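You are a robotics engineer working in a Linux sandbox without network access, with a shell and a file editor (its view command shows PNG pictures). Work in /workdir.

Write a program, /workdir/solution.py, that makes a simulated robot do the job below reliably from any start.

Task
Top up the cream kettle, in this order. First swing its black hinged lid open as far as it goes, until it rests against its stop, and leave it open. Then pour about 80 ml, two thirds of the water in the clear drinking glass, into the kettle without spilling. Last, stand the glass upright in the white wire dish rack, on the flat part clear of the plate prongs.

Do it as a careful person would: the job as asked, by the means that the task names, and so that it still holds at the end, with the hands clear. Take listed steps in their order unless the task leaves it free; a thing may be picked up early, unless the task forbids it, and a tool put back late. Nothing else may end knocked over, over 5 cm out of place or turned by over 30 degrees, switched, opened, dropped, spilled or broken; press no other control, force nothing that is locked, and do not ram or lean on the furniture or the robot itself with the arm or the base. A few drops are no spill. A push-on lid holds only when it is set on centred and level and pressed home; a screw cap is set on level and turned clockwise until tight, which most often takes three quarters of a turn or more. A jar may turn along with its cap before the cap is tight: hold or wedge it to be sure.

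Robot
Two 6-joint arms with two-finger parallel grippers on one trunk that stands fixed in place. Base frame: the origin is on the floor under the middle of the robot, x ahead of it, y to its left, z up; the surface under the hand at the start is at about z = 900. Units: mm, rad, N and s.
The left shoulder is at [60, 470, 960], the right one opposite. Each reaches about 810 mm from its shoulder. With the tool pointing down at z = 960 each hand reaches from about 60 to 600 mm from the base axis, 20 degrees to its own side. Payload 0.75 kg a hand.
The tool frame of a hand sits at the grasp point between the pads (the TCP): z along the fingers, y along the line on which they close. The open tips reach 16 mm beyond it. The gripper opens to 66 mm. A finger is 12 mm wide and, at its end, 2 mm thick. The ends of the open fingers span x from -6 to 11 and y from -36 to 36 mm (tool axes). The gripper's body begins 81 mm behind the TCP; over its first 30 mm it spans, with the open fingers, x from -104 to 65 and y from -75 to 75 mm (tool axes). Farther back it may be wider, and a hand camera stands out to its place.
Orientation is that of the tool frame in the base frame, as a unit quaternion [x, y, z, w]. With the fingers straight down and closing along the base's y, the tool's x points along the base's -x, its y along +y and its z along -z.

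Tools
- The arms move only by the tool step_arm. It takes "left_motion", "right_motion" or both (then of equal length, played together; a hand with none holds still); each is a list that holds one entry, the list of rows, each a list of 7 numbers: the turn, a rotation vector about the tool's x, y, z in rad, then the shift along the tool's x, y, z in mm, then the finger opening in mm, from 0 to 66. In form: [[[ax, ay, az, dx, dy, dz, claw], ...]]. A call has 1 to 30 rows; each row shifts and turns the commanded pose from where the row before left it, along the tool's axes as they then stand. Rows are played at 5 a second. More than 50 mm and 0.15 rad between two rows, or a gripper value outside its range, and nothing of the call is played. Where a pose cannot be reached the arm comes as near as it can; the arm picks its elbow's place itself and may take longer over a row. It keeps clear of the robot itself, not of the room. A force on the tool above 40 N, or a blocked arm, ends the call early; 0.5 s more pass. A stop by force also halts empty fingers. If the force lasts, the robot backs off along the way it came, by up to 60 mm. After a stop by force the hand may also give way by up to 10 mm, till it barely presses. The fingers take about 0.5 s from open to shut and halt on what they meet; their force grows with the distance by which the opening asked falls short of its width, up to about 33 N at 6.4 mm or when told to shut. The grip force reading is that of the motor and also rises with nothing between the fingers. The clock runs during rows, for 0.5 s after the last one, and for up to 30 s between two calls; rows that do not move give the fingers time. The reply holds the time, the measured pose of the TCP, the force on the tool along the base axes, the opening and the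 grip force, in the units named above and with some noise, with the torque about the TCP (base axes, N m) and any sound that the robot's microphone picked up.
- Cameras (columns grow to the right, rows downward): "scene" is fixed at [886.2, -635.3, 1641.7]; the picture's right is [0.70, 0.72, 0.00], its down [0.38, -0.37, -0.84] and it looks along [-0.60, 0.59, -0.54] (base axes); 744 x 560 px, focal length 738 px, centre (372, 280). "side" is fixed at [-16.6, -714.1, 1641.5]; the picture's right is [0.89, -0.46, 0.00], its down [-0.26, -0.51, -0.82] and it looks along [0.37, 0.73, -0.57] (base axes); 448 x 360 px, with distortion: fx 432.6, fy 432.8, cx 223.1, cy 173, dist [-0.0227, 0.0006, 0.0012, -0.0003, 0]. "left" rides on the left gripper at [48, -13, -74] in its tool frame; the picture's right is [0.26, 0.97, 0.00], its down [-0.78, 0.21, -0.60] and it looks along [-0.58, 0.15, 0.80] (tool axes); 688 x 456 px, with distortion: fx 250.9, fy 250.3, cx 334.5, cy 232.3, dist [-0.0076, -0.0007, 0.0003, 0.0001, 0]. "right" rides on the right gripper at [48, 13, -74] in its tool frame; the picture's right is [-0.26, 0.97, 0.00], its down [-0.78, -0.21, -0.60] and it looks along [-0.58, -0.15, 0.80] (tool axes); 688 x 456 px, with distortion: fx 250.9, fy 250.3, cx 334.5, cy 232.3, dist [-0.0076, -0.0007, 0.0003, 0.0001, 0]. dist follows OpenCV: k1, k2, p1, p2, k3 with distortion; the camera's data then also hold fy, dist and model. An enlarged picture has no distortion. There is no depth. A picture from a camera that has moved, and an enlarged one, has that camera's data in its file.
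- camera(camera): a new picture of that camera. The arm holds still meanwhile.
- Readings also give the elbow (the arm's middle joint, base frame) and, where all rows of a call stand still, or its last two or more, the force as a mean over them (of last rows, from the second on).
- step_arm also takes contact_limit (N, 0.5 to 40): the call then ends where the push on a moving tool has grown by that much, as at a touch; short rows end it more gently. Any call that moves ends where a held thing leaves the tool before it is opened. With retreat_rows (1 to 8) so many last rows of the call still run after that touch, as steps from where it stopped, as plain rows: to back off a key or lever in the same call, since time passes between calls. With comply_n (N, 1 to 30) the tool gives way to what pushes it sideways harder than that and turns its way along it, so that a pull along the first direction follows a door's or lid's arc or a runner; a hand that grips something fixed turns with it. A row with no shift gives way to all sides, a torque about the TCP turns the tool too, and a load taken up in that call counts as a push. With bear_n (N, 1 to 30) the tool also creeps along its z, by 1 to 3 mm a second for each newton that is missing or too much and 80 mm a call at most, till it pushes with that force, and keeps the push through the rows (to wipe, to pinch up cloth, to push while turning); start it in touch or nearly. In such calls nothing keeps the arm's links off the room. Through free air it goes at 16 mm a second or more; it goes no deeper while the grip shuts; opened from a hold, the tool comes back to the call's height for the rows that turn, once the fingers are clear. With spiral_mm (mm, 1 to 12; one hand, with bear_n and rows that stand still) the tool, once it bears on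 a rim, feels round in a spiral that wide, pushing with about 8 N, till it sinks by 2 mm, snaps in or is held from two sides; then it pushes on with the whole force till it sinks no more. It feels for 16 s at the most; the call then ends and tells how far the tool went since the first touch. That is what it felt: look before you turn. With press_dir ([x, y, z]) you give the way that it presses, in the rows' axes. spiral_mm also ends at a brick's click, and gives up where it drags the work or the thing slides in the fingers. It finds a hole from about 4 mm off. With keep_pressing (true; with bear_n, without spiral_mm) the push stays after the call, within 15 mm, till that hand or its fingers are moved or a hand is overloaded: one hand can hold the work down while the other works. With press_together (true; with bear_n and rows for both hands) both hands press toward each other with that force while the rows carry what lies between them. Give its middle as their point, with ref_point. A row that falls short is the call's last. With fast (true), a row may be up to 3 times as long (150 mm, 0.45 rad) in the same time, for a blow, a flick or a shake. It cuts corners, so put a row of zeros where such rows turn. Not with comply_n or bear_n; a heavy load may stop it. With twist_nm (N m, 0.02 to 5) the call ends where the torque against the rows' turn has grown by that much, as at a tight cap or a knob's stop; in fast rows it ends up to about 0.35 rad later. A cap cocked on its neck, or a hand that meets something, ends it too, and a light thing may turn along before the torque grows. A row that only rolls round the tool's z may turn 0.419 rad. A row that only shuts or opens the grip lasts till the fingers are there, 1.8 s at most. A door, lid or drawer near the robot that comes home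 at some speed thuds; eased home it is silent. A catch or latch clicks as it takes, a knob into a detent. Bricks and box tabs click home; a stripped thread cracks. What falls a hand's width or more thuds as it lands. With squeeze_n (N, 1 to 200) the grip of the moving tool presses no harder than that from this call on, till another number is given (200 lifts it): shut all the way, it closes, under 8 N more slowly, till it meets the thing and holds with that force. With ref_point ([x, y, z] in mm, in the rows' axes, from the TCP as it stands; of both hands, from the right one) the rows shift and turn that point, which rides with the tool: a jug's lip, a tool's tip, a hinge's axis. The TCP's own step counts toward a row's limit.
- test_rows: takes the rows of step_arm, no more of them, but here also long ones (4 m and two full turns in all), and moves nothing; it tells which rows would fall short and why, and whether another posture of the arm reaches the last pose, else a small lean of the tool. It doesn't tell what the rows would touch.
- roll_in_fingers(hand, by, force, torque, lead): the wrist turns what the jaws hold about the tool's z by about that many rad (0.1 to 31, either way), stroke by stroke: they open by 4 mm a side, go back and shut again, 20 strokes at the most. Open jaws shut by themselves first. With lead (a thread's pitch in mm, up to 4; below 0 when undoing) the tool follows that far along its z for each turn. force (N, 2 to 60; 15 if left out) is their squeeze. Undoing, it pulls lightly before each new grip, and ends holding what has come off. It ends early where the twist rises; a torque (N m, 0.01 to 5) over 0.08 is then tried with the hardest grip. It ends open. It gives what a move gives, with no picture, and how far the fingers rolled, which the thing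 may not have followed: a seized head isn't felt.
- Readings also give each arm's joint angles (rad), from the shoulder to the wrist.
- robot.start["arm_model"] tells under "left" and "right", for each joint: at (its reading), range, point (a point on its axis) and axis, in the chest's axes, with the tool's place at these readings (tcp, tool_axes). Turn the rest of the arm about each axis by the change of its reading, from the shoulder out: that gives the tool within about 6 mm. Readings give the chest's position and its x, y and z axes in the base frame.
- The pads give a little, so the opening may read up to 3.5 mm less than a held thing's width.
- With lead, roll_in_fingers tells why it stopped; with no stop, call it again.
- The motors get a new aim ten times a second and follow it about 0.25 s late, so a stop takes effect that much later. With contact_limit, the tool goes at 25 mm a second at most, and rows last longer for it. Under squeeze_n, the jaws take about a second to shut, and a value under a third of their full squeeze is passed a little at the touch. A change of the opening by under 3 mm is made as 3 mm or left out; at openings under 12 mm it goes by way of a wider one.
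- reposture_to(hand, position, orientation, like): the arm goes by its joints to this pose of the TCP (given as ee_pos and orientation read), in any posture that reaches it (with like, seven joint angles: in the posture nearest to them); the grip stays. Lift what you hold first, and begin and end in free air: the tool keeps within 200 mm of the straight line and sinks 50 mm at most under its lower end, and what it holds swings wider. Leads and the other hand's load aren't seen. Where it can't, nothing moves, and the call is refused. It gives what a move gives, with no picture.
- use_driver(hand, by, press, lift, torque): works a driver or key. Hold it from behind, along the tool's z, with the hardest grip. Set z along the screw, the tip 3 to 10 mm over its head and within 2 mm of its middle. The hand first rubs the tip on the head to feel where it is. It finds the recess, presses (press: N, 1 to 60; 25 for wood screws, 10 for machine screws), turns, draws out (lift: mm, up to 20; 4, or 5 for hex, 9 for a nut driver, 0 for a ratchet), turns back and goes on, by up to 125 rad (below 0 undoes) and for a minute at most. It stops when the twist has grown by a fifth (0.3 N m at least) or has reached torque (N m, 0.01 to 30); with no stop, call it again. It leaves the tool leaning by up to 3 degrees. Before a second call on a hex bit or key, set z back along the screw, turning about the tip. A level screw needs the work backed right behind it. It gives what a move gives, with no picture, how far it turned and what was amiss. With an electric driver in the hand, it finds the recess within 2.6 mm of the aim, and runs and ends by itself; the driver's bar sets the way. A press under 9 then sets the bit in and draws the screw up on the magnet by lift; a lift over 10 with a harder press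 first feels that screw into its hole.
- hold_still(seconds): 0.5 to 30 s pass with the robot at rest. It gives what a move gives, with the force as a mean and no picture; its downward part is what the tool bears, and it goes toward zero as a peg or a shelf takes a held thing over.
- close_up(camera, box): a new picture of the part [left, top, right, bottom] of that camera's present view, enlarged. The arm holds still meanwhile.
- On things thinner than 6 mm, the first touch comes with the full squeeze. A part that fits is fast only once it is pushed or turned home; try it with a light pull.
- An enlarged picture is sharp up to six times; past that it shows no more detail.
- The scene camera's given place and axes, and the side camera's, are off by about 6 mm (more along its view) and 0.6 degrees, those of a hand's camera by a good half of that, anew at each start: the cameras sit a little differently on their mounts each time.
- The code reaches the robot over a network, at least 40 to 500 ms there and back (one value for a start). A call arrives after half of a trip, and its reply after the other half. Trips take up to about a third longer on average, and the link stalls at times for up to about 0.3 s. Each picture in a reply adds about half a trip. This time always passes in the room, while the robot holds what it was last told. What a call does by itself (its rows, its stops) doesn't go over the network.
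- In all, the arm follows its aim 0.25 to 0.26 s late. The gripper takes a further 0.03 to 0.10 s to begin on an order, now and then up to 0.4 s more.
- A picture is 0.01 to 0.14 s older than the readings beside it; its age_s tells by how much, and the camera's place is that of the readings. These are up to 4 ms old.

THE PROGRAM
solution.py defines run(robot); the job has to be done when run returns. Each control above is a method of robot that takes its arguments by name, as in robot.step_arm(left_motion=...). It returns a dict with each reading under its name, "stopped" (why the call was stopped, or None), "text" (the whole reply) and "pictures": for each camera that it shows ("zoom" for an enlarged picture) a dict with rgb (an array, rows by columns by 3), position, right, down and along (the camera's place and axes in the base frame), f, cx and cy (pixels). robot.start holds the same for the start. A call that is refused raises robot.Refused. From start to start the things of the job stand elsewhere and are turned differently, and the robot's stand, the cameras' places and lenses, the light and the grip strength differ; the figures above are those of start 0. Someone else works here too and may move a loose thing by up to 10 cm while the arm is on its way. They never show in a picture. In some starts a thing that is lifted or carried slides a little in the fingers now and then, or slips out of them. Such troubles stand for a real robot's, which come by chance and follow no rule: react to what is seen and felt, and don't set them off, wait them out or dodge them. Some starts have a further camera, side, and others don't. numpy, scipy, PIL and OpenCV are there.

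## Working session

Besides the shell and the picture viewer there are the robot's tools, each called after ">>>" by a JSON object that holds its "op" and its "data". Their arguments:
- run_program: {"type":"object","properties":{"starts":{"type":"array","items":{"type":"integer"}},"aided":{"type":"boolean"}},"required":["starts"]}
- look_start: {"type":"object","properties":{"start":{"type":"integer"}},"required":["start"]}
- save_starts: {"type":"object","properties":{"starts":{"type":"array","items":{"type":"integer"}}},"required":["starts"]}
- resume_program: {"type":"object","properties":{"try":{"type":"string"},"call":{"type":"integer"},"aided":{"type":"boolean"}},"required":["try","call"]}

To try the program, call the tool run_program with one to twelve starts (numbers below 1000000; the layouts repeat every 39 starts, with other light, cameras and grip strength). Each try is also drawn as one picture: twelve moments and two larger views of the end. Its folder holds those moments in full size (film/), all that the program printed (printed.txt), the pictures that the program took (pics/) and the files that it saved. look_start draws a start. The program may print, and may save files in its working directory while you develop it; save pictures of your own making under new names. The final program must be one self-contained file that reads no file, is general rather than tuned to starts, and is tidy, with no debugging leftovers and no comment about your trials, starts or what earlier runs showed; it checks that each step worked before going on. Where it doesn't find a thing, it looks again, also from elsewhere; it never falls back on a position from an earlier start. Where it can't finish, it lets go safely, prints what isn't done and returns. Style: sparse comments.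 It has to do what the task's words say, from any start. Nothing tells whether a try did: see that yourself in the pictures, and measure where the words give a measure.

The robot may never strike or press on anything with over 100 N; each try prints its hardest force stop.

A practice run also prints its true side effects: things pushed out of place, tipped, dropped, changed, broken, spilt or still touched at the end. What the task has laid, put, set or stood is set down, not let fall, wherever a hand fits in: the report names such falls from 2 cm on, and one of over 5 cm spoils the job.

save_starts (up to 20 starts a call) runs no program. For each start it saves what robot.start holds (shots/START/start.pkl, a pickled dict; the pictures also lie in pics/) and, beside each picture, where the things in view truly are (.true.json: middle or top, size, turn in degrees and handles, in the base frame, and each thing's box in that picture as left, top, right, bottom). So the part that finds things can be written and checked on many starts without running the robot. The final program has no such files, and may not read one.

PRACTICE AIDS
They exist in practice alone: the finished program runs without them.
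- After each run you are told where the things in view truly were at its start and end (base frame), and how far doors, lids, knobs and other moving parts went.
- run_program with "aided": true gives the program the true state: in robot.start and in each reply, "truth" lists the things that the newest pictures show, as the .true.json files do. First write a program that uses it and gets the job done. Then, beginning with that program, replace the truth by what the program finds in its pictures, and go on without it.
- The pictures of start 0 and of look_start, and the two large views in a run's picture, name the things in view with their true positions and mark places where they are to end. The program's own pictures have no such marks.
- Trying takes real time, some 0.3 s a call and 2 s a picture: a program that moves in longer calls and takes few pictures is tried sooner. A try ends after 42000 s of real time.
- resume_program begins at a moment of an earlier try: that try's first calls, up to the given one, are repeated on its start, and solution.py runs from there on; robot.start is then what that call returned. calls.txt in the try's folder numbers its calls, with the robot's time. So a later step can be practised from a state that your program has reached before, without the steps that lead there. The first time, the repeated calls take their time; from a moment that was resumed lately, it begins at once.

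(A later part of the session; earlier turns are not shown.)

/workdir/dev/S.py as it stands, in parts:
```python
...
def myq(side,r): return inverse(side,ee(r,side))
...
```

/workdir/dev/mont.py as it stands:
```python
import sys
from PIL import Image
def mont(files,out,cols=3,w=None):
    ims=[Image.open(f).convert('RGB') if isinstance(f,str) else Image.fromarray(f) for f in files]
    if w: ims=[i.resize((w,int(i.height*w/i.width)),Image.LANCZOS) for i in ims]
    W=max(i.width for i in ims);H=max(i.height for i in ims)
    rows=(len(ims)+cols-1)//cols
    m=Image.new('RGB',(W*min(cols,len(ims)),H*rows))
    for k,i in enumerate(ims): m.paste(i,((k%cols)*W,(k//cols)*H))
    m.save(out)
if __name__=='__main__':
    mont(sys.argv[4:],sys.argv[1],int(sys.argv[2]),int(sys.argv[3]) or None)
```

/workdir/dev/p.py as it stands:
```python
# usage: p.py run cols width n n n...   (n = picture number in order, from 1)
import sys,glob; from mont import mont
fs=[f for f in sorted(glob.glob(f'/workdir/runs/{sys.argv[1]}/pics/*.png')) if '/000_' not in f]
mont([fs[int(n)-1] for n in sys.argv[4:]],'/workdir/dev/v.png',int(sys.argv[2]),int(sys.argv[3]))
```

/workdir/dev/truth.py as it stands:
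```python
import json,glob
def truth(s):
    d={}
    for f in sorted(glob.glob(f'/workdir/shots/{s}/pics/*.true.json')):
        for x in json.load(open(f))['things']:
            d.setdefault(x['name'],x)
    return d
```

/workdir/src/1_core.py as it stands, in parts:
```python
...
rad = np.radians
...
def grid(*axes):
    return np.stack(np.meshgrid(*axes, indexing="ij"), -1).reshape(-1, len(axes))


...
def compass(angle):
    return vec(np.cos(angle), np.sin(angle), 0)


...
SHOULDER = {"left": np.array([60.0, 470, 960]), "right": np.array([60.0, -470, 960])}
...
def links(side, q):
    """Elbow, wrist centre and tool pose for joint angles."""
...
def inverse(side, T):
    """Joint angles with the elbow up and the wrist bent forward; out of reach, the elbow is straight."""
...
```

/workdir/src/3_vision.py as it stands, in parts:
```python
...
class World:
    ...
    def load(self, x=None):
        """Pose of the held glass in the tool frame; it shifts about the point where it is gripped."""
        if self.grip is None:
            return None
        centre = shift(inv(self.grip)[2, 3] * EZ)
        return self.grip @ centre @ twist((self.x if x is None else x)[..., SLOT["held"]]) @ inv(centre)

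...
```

>>> {"op": "run_program", "data": {"starts": [0,7,21], "aided": true}}

```text
start 0: the program ran to its end; ended at 130 s after 56 calls; force stops 0; side effects: none; picture: runs/007_start0/film.png
truly, at the start (base frame, mm): kettle lid middle [340.0, -34.0, 1099.0], turned to -0.0 degrees (shut 0.0, open 82.0); drinking glass middle [456.0, 257.0, 956.0], turned 162.0 degrees; kettle middle [342.0, -62.0, 998.0], turned -84.0 degrees; rack top [595.0, 210.0, 928.0], turned -90.0 degrees; sponge middle [450.0, 505.0, 916.0]; mug middle [565.0, -425.0, 947.0], turned -130.0 degrees; steel scourer middle [563.0, 506.0, 915.0]; dishwasher tablet middle [567.0, -532.0, 911.0], turned -86.0 degrees; dishwasher tablet middle [570.0, -570.0, 911.0], turned -83.0 degrees; tablet dish middle [570.0, -570.0, 917.0], turned -86.0 degrees; dishwasher tablet middle [573.0, -608.0, 911.0], turned -80.0 degrees; washing-up liquid middle [665.0, 505.0, 1012.0], turned -15.0 degrees; top kitchen unit drawer middle [484.0, -353.0, 772.0], slid to 0.0 (shut 0.0, open 460.0); kettle switch middle [249.0, -96.0, 922.0], turned to -0.0 degrees (shut 0.0, open 14.0); dishwasher program dial middle [255.0, 240.0, 777.0], turned to 0.0 degrees (shut 0.0, open 240.0)
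truly, at the end (base frame, mm): kettle lid middle [345.0, -52.0, 1102.0], turned to 2.9 degrees (shut 0.0, open 82.0); drinking glass middle [456.0, 257.0, 956.0], turned 162.0 degrees; kettle middle [345.0, -80.0, 998.0], turned -88.0 degrees; rack top [595.0, 210.0, 928.0], turned -90.0 degrees; sponge middle [450.0, 505.0, 916.0]; mug middle [565.0, -425.0, 947.0], turned -130.0 degrees; steel scourer middle [563.0, 506.0, 915.0]; dishwasher tablet middle [567.0, -532.0, 911.0], turned -86.0 degrees; dishwasher tablet middle [570.0, -570.0, 911.0], turned -83.0 degrees; tablet dish middle [570.0, -570.0, 917.0], turned -86.0 degrees; dishwasher tablet middle [573.0, -608.0, 911.0], turned -80.0 degrees; washing-up liquid middle [665.0, 505.0, 1012.0], turned -15.0 degrees; kettle switch middle [250.0, -108.0, 922.0], turned to 0.0 degrees (shut 0.0, open 14.0); top kitchen unit drawer middle [484.0, -353.0, 772.0], slid to 0.0 (shut 0.0, open 460.0)
truly, parts that move: kettle lid turns from 0 (shut) to 82 (open) degrees: -0 at the start, -0 to 71.3 on the way, 2.9 at the end; top kitchen unit drawer slides from 0 (shut) to 460 (open) mm: 0 at the start, 0 to 0 on the way, 0 at the end; kettle switch turns from 0 (shut) to 14 (open) degrees: -0 at the start, -0 to -0 on the way, 0 at the end; dishwasher program dial turns from 0 (shut) to 240 (open) degrees: 0 at the start, 0 to 0 on the way, 0 at the end
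left [0.1 0.1 0.1 0.6 2.3 2.5] [6.6 1.5 0.5] [-0.8 -2.2  3.2]
right [ 0.3 -0.   0.   1.5 -0.6 -2.2] [-1.3 -2.2 -1.2] [3.4 2.8 2. ]
press z [-0.8 -0.5  0.8] 0.4751853707123246
0 lid -0.0 [340.0, -34.0, 1099.0] tilt 0 knob [0. 0. 0.] [4.4 2.6 5.4] 22.7 press [0. 0. 0.] [-1.7 -3.1  4.8]
P10 lid -0.0 [341.0, -34.0, 1099.0] tilt 0 knob [ 0.3 -0.2 -0.1] [3.4 2.5 4.4] 22.7 press [ 0.1  0.5 -3.8] [-1.5 -5.9 12.5]
P20 lid -0.0 [341.0, -35.0, 1099.0] tilt 0 knob [ 0.7 -0.5 -0.1] [3.7 2.4 4.5] 22.7 press [ 0.3  0.6 -4.2] [-2.3 -8.6 18.4]
P30 lid -0.0 [341.0, -35.0, 1099.0] tilt 0 knob [ 1.  -0.6 -0.2] [3.3 1.5 3.9] 22.7 press [ 0.3  0.5 -4.4] [-3.2 -6.6 23.8]
F8 lid 0.1 [341.0, -36.0, 1099.0] tilt 0 knob [ 0.7 -2.3  0.2] [ -9.7  -9.6 -14.7] 22.7 press [ 0.2 -0.7 -4.4] [-0.5 -9.3 22.8]
F16 lid 0.1 [341.0, -36.0, 1099.0] tilt 0 knob [ 0.8 -2.6  0.4] [-12.3 -12.6 -21.6] 22.7 press [ 0.1 -0.9 -4.4] [-0.5 -7.9 21.6]
F24 lid 4.3 [341.0, -37.0, 1103.0] tilt 0 knob [ 1.9 -4.3  5.7] [ -8.2 -10.  -14.3] 22.7 press [ 0.5 -0.8 -4.5] [-0.3 -5.9 21.6]
free lid 4.1 [340.0, -35.0, 1103.0] tilt 0 knob [ 0.1 -2.9  5.4] [3.8 5.6 5.1] 22.7 press [-0.9 -0.8 10.1] [ 0.  -2.3 -8.4]
A16 lid 9.4 [340.0, -37.0, 1108.0] tilt 0 knob [-1.4 -6.9 10.2] [14.8 13.2  6.6] 22.7 press [-0.4 -0.3 12. ] [ 0.8 -5.2 -4.8]
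A28 lid 18.0 [340.0, -42.0, 1117.0] tilt 0 knob [ -1.9 -15.6  18.8] [13.4 13.6  4.3] 22.7 press [-0.6 -0.2 13.4] [ 1.3 -4.7 -3.9]
A40 lid 27.6 [342.0, -48.0, 1126.0] tilt 0 knob [ -1.3 -26.8  27.9] [ 8.7 11.2  0.5] 22.7 press [-0.5  0.1 14. ] [ 2.3 -5.3 -3.1]
A52 lid 38.1 [343.0, -58.0, 1135.0] tilt 0 knob [ -0.8 -41.2  36. ] [10.4 10.5 -0.1] 22.7 press [-0.4  0.1 14.9] [ 1.7 -5.6 -3.7]
A63 lid 48.0 [344.0, -69.0, 1142.0] tilt 0 knob [  0.  -56.2  41.9] [11.3 12.5  2. ] 22.7 press [-0.6  0.4 15.7] [ 1.3 -7.2 -1.8]
A75 lid 59.2 [345.0, -79.0, 1149.0] tilt 0 knob [  0.3 -71.2  46.5] [10.2 10.4  1.7] 22.7 press [-0.4  0.7 16.3] [ 1.7 -6.1 -1.5]
A87 lid 71.2 [346.0, -91.0, 1154.0] tilt 0 knob [  0.1 -87.6  48. ] [0.9 3.  6.9] 22.7 press [-0.4  0.9 16.8] [ 2.  -6.1 -1.7]
end lid 2.9 [345.0, -52.0, 1102.0] tilt 0 knob [ -39.9 -448.    32.5] [ 1.5  1.4 -8.8] 65.6 press [-12.5 456.8  57.8] [3.4 0.  1.2]
[81.4]

start 7: the program ran to its end; ended at 106 s after 53 calls; force stops 0; side effects: kettle lid was not taken as far as it goes; picture: runs/007_start7/film.png
truly, at the start (base frame, mm): kettle lid middle [378.0, -55.0, 1099.0], turned to -0.0 degrees (shut 0.0, open 82.0); drinking glass middle [367.0, 320.0, 956.0], turned 115.0 degrees; kettle middle [351.0, -46.0, 998.0], turned 164.0 degrees; rack top [595.0, 310.0, 928.0], turned -90.0 degrees; sponge middle [450.0, 605.0, 916.0]; dishwasher tablet middle [567.0, -432.0, 911.0], turned -86.0 degrees; dishwasher tablet middle [570.0, -470.0, 911.0], turned -83.0 degrees; tablet dish middle [570.0, -470.0, 917.0], turned -86.0 degrees; dishwasher tablet middle [573.0, -508.0, 911.0], turned -80.0 degrees; steel scourer middle [563.0, 606.0, 915.0]; mug middle [565.0, -325.0, 947.0], turned -130.0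 degrees; dishwasher program dial middle [255.0, 340.0, 777.0], turned to 0.0 degrees (shut 0.0, open 240.0); washing-up liquid middle [665.0, 605.0, 1012.0], turned -15.0 degrees; carrot end middle [615.0, -665.0, 914.0], turned -80.0 degrees; carrot end middle [595.0, -700.0, 918.0], turned 50.0 degrees
truly, at the end (base frame, mm): kettle lid middle [353.0, -50.0, 1102.0], turned to 2.9 degrees (shut 0.0, open 82.0); drinking glass middle [367.0, 320.0, 956.0], turned 115.0 degrees; kettle middle [327.0, -42.0, 998.0], turned 164.0 degrees; rack top [595.0, 310.0, 928.0], turned -90.0 degrees; sponge middle [450.0, 605.0, 916.0]; dishwasher tablet middle [567.0, -432.0, 911.0], turned -86.0 degrees; dishwasher tablet middle [570.0, -470.0, 911.0], turned -83.0 degrees; tablet dish middle [570.0, -470.0, 917.0], turned -86.0 degrees; dishwasher tablet middle [573.0, -508.0, 911.0], turned -80.0 degrees; mug middle [565.0, -325.0, 947.0], turned -130.0 degrees; steel scourer middle [563.0, 606.0, 915.0]; dishwasher program dial middle [255.0, 340.0, 777.0], turned to 0.0 degrees (shut 0.0, open 240.0); washing-up liquid middle [665.0, 605.0, 1012.0], turned -15.0 degrees; carrot end middle [615.0, -665.0, 914.0], turned -80.0 degrees; carrot end middle [595.0, -700.0, 918.0], turned 50.0 degrees
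truly, parts that move: kettle lid turns from 0 (shut) to 82 (open) degrees: -0 at the start, -0 to 43.1 on the way, 2.9 at the end; dishwasher program dial turns from 0 (shut) to 240 (open) degrees: 0 at the start, 0 to 0 on the way, 0 at the end; kettle switch turns from 0 (shut) to 14 (open) degrees: -0 at the start, -0 to -0 on the way, 0 at the end; top kitchen unit drawer slides from 0 (shut) to 460 (open) mm: 0 at the start, 0 to 0 on the way, 0 at the end
left [-1.  -0.2 -0.   3.8 -1.6  2.6] [-5.7 -2.6 -2.9] [0.8 4.4 1.4]
right [ 0.6 -0.1 -0.  -2.1 -1.3 -0.1] [-4.3  2.4 -1.7] [-1.6 -1.1 -3. ]
press z [-0.6 -0.8  0.3] 0.4393789940882016
0 lid 0.0 [378.0, -55.0, 1099.0] tilt 0 knob [0. 0. 0.] [-3.9 11.2  0.1] 22.6 press [0. 0. 0.] [4.  0.6 7.8]
P10 lid 0.0 [378.0, -55.0, 1099.0] tilt 0 knob [0.1 0.  0. ] [-3.  10.2 -0.3] 22.6 press [-2.5  2.9 -2. ] [ 7.1  4.3 12.4]
P20 lid 0.0 [378.0, -55.0, 1099.0] tilt 0 knob [ 0.2  0.  -0.1] [-3.1  8.7 -0.6] 22.6 press [-2.4  2.6 -2.1] [10.6  4.9 20.2]
P30 lid 0.0 [378.0, -55.0, 1099.0] tilt 0 knob [ 0.2  0.  -0.1] [-2.5  7.6  0.5] 22.6 press [-2.9  2.2 -2.2] [12.7  6.  25.8]
F8 lid 0.1 [378.0, -55.0, 1099.0] tilt 0 knob [-0.1 -0.3  0.2] [ -8.2  25.9 -15.1] 22.6 press [-3.   2.3 -2.1] [11.8  6.1 25.2]
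F16 lid 6.7 [377.0, -55.0, 1105.0] tilt 0 knob [-2.5 -0.2  8.4] [ -8.5  21.6 -13.6] 22.2 press [-2.8  2.1 -2.2] [ 5.2  2.2 21.6]
free lid 4.6 [378.0, -55.0, 1103.0] tilt 0 knob [-2.  -0.8  6. ] [ 3.8 -7.6  5.5] 22.2 press [-0.7 -0.2 11. ] [-9.1 -3.1 -7.3]
A18 lid 4.9 [375.0, -56.0, 1104.0] tilt 0 knob [-3.7  0.4  5. ] [ 13.1 -30.2   7.9] 22.2 press [-0.4 -0.4 11.7] [-7.9 -1.7 -5.1]
A30 lid 14.6 [367.0, -56.0, 1113.0] tilt 0 knob [-14.1   2.1  16.3] [ 10.3 -25.7   5.5] 22.2 press [-0.2 -0.4 12.4] [-4.1 -1.7 -4. ]
A41 lid 24.6 [359.0, -54.0, 1123.0] tilt 0 knob [-26.1   6.1  26.8] [  9.2 -27.9   6.8] 21.8 press [-0.1 -0.5 12.8] [-3.6  0.4 -3.2]
A53 lid 33.1 [349.0, -52.0, 1130.0] tilt 0 knob [-38.9  10.   34.7] [  8.5 -24.9   6. ] 21.8 press [ 0.1 -0.6 13.3] [-2.3 -1.3 -2.2]
A64 lid 41.5 [336.0, -47.0, 1137.0] tilt 0 knob [-53.9  17.1  41.1] [  6.2 -18.3   1.6] 21.4 press [ 0.2 -0.7 13.5] [-1.8 -0.3 -1.6]
A76 lid 42.2 [325.0, -42.0, 1140.0] tilt 3 knob [-66.2  22.8  43.6] [  7.6 -22.    4.4] 21.1 press [ 0.3 -0.8 13.7] [-1.4  0.7 -2. ]
A87 lid 43.1 [312.0, -37.0, 1143.0] tilt 6 knob [-79.8  29.9  45.7] [  4.8 -19.8   5.4] 21.1 press [ 0.3 -0.8 13.8] [-1.1 -0.1 -1.7]
end lid 2.9 [353.0, -50.0, 1102.0] tilt 0 knob [-106.1  519.2   48.5] [ 7.8 -1.   4.5] 65.9 press [-138.8 -375.6   42.7] [11.3  0.4  8.3]
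[82.]

start 21: the program ran to its end; ended at 135 s after 59 calls; force stops 0; side effects: none; picture: runs/007_start21/film.png
truly, at the start (base frame, mm): kettle lid middle [339.0, -10.0, 1099.0], turned to -0.0 degrees (shut 0.0, open 82.0); drinking glass middle [375.0, 158.0, 956.0], turned -128.0 degrees; kettle middle [367.0, -11.0, 998.0], turned -2.0 degrees; rack top [595.0, 310.0, 928.0], turned -90.0 degrees; sponge middle [450.0, 605.0, 916.0]; dishwasher tablet middle [567.0, -432.0, 911.0], turned -86.0 degrees; dishwasher tablet middle [570.0, -470.0, 911.0], turned -83.0 degrees; tablet dish middle [570.0, -470.0, 917.0], turned -86.0 degrees; dishwasher tablet middle [573.0, -508.0, 911.0], turned -80.0 degrees; mug middle [565.0, -325.0, 947.0], turned -130.0 degrees; steel scourer middle [563.0, 606.0, 915.0]; dishwasher program dial middle [255.0, 340.0, 777.0], turned to 0.0 degrees (shut 0.0, open 240.0); washing-up liquid middle [665.0, 605.0, 1012.0], turned -15.0 degrees; kettle switch middle [388.0, -109.0, 922.0], turned to -0.0 degrees (shut 0.0, open 14.0); carrot end middle [615.0, -665.0, 914.0], turned -80.0 degrees; carrot end middle [595.0, -700.0, 918.0], turned 50.0 degrees
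truly, at the end (base frame, mm): kettle lid middle [331.0, -41.0, 1102.0], turned to 2.9 degrees (shut 0.0, open 82.0); drinking glass middle [375.0, 158.0, 956.0], turned -128.0 degrees; kettle middle [356.0, -29.0, 998.0], turned 27.0 degrees; rack top [595.0, 310.0, 928.0], turned -90.0 degrees; sponge middle [450.0, 605.0, 916.0]; dishwasher tablet middle [567.0, -432.0, 911.0], turned -86.0 degrees; dishwasher tablet middle [570.0, -470.0, 911.0], turned -83.0 degrees; tablet dish middle [570.0, -470.0, 917.0], turned -86.0 degrees; dishwasher tablet middle [573.0, -508.0, 911.0], turned -80.0 degrees; mug middle [565.0, -325.0, 947.0], turned -130.0 degrees; steel scourer middle [563.0, 606.0, 915.0]; washing-up liquid middle [665.0, 605.0, 1012.0], turned -15.0 degrees; carrot end middle [615.0, -665.0, 914.0], turned -80.0 degrees; carrot end middle [595.0, -700.0, 918.0], turned 50.0 degrees
truly, parts that move: kettle lid turns from 0 (shut) to 82 (open) degrees: -0 at the start, -0 to 82 on the way, 2.9 at the end; dishwasher program dial turns from 0 (shut) to 240 (open) degrees: 0 at the start, 0 to 0 on the way, 0 at the end; kettle switch turns from 0 (shut) to 14 (open) degrees: -0 at the start, -0 to -0 on the way, 0 at the end; dishwasher start button slides from 0 (shut) to 2 (open) mm: -0 at the start, -0 to -0 on the way, -0 at the end; top kitchen unit drawer slides from 0 (shut) to 460 (open) mm: 0 at the start, 0 to 0 on the way, 0 at the end
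left [ 0.4 -0.2  0.  -1.5 -0.5 -0.3] [-0.9  1.  -1.8] [ 1.2 -0.  -4.6]
right [ 0.6  0.   0.  -2.1 -1.4 -2.1] [-1.6  1.2 -2.2] [-1.3 -2.2 -1.7]
press z [1.8 0.4 0.8] -1.931054042209098
0 lid -0.0 [338.0, -11.0, 1099.0] tilt 0 knob [0. 0. 0.] [ 2.5  2.3 -0.3] 22.6 press [0. 0. 0.] [ 2.4 -2.6  6.9]
P10 lid -0.0 [338.0, -11.0, 1099.0] tilt 0 knob [ 0.2 -0.4  0.2] [2.4 2.5 0.8] 22.6 press [ 0.  -0.3 -0.3] [ 4.2 -3.9 13. ]
P20 lid -0.0 [338.0, -11.0, 1099.0] tilt 0 knob [ 0.3 -0.5  0.1] [2.6 2.3 0.6] 22.6 press [-0.1 -0.5 -0.4] [ 5.3 -2.7 17.6]
P30 lid -0.0 [338.0, -11.0, 1099.0] tilt 0 knob [ 0.3 -0.5  0.1] [ 2.6  3.2 -0.2] 22.6 press [-0.3 -0.5 -0.3] [ 5.3 -6.4 24.7]
F8 lid 0.2 [338.0, -11.0, 1099.0] tilt 0 knob [ 0.1 -0.9  0.5] [-17.8 -10.5 -18.2] 22.6 press [-0.4 -0.5 -0.3] [ 5.8 -8.4 22. ]
F16 lid 1.1 [338.0, -11.0, 1100.0] tilt 0 knob [ 0.5 -0.6  1.4] [-20.6 -15.4 -23.1] 22.6 press [-0.3 -0.4 -0.3] [ 4.6 -5.7 23.7]
F24 lid 14.1 [339.0, -12.0, 1113.0] tilt 0 knob [ 7.  -1.9 19.6] [-10.8  -8.9 -13.2] 22.1 press [-0.4 -0.4 -0.3] [ 3.6 -5.8 22.5]
free lid 15.1 [339.0, -12.0, 1114.0] tilt 0 knob [ 7.3 -2.2 20.7] [-3.6 -0.8 -4.8] 22.1 press [ 1.5 -1.1 12.5] [-1.4  2.9 -7.4]
A25 lid 34.1 [340.0, -12.0, 1131.0] tilt 0 knob [20.5 -4.6 40.1] [-10.7  -9.   -2. ] 22.4 press [ 0.2 -1.5 14.8] [ 0.4 -2.2 -3.5]
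A35 lid 44.7 [345.0, -12.0, 1140.0] tilt 0 knob [31.8 -6.3 47.5] [-6.4 -5.6  1.3] 22.4 press [ 0.  -1.4 15.3] [ 1.5 -3.8 -1.6]
A45 lid 55.9 [352.0, -12.0, 1147.0] tilt 0 knob [45.9 -7.6 52.6] [-17.7 -13.7  -5.8] 22.4 press [-0.2 -1.3 15.8] [ 1.2 -3.2 -1.4]
A56 lid 66.9 [360.0, -12.0, 1152.0] tilt 0 knob [59.9 -8.5 54.7] [-18.8 -13.2  -7.4] 22.4 press [-0.3 -1.3 16.3] [ 2.  -2.6 -1. ]
A66 lid 77.6 [369.0, -11.0, 1155.0] tilt 0 knob [73.5 -9.  53.7] [-13.9  -7.7  -4.2] 22.4 press [-0.3 -1.3 17.1] [ 1.4 -2.5 -1.2]
A77 lid 82.0 [379.0, -14.0, 1156.0] tilt 0 knob [86.  -8.9 52.1] [-13.7  -7.2  -3.5] 22.4 press [-0.4 -1.3 17.5] [ 2.  -2.5 -0.6]
A87 lid 82.0 [394.0, -20.0, 1157.0] tilt 4 knob [101.7 -10.4  50.2] [9.7 6.  5.2] 22.6 press [-0.6 -1.3 17.6] [ 1.7 -3.5 -0.6]
end lid 2.9 [331.0, -41.0, 1102.0] tilt 0 knob [ -28.7 -449.4   31.4] [10.3  0.9  6.4] 65.5 press [ 20.3 462.   55.1] [ 3.5  0.7 -3.2]
[82.]
```

```bash
cd /workdir
python dev/p.py 007_start21 4 440 7 8 9 10 11 12 13 14; python - <<'E'
import sys;sys.path.insert(0,'/workdir/dev')
from S import *
LOG,V=pickle.load(open('runs/007_start21/log.pkl','rb'))
for r,a in LOG[-14:]:
    t={x['name']:x for x in r.get('truth') or []}
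    print(r['time_s'],r['right_ee_pos'],r['right_gripper_width'],r['left_ee_pos'],[(t[k].get('now'),t[k]['centre'],t[k].get('tilt'),t[k].get('yaw')) for k in ('kettle lid','kettle') if k in t])
E
```

```text
85.8 [332.3, -21.6, 1152.5] 22.1 [279.4, 6.2, 1119.2] [(15.1, [339.0, -12.0, 1114.0], None, None), (None, [365.0, -15.0, 998.0], 0, -4.0)]
91.7 [345.5, -24.0, 1171.9] 22.4 [278.1, 5.8, 1121.5] [(34.1, [340.0, -12.0, 1131.0], None, None), (None, [358.0, -13.0, 998.0], 0, -2.0)]
95.5 [356.8, -25.7, 1179.3] 22.4 [277.9, 5.9, 1122.0] [(44.7, [345.0, -12.0, 1140.0], None, None), (None, [356.0, -13.0, 998.0], 0, -2.0)]
99.1 [370.9, -27.0, 1184.4] 22.4 [277.7, 6.0, 1122.5] [(55.9, [352.0, -12.0, 1147.0], None, None), (None, [355.0, -13.0, 998.0], 0, -2.0)]
102.7 [384.9, -27.9, 1186.5] 22.4 [277.6, 6.0, 1123.0] [(66.9, [360.0, -12.0, 1152.0], None, None), (None, [353.0, -12.0, 998.0], 0, -3.0)]
106.1 [398.5, -28.4, 1185.5] 22.4 [277.6, 6.0, 1123.8] [(77.6, [369.0, -11.0, 1155.0], None, None), (None, [351.0, -11.0, 998.0], 0, -3.0)]
109.5 [411.0, -28.3, 1183.9] 22.4 [277.5, 6.0, 1124.2] [(82.0, [379.0, -14.0, 1156.0], None, None), (None, [357.0, -17.0, 998.0], 0, 8.0)]
113.1 [426.7, -29.8, 1182.0] 22.6 [277.3, 6.0, 1124.3] [(82.0, [394.0, -20.0, 1157.0], None, None), (None, [364.0, -30.0, 1001.0], 4, 24.0)]
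115.4 [427.0, -29.5, 1181.4] 49.4 [277.1, 6.0, 1124.5] [(2.9, [331.0, -41.0, 1102.0], None, None), (None, [356.0, -29.0, 998.0], 0, 27.0)]
117.7 [460.7, -76.4, 1168.0] 49.4 [277.1, 6.1, 1124.7] [(2.9, [331.0, -41.0, 1102.0], None, None), (None, [356.0, -29.0, 998.0], 0, 27.0)]
122.2 [461.0, -76.7, 1167.8] 49.4 [344.5, 232.7, 1154.5] [(2.9, [331.0, -41.0, 1102.0], None, None), (None, [356.0, -29.0, 998.0], 0, 27.0)]
126.6 [461.4, -77.4, 1167.4] 49.4 [298.5, 469.1, 1159.9] [(2.9, [331.0, -41.0, 1102.0], None, None), (None, [356.0, -29.0, 998.0], 0, 27.0)]
130.2 [412.8, -240.4, 1160.6] 65.5 [298.4, 469.1, 1161.0] [(2.9, [331.0, -41.0, 1102.0], None, None), (None, [356.0, -29.0, 998.0], 0, 27.0)]
134.2 [296.3, -468.8, 1163.2] 65.5 [298.2, 469.3, 1161.8] [(2.9, [331.0, -41.0, 1102.0], None, None), (None, [356.0, -29.0, 998.0], 0, 27.0)]
```

View /workdir/dev/v.png

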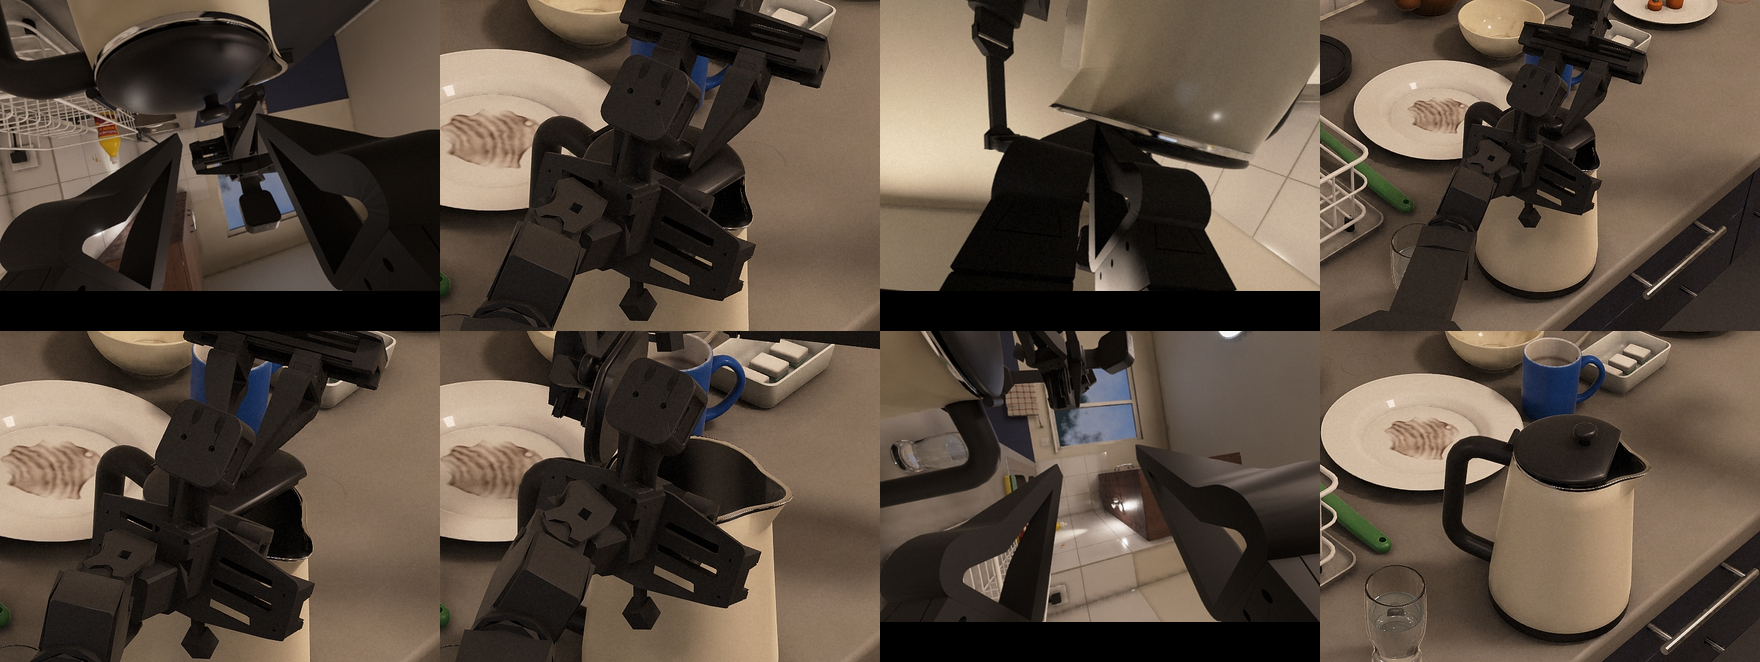

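```bash
cd /workdir; cat > dev/lag.py <<'E'
from S import *
import matplotlib; matplotlib.use('Agg'); import matplotlib.pyplot as plt
def levers(side,q):
    e,w,T=links(side,q); u=compass(q[0]); c=T[:3,3]-110*T[:3,2]; S=SHOULDER[side]
    l2=((e-S)@u*1.5+(w-S)@u*1.3+(c-S)@u*1.2)/1000*9.8; l3=((w-e)@u*.9+(c-e)@u*1.2)/1000*9.8
    return [0,l2,l3,0,0,0]
runs=sys.argv[1:]; fig,ax=plt.subplots(len(runs),6,figsize=(20,3.2*len(runs)),squeeze=False)
for n,run in enumerate(runs):
    LOG,V=pickle.load(open(f'runs/{run}/log.pkl','rb'))
    for side,mk in (('left','o'),('right','x')):
        R=[(myq(side,r),inverse(side,a[side][0]),r[side+'_gripper_width'],r['time_s']) for r,a in LOG]
        for i in range(2,len(R)):
            q,c,w,t=R[i]; d=q-R[i-1][0]; L=levers(side,q)
            if w<45 and w>5 or w<5 and links(side,q)[2][2,3]<1110: continue
            for j in range(6):
                if abs(d[j])>rad(.6): ax[n,j].plot(L[j] if j in(1,2) else t,np.degrees(c[j]-q[j]),mk,color='r' if d[j]>0 else 'b',ms=7 if 50<w<60 else 4)
    for j in range(6): ax[n,j].grid()
plt.tight_layout(); plt.savefig('dev/v.png',dpi=80)
E
python dev/lag.py 006_start0 007_start7 007_start21 2>&1 | tail -3
```

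```text
    import matplotlib; matplotlib.use('Agg'); import matplotlib.pyplot as plt
    ^^^^^^^^^^^^^^^^^
ModuleNotFoundError: No module named 'matplotlib'
```

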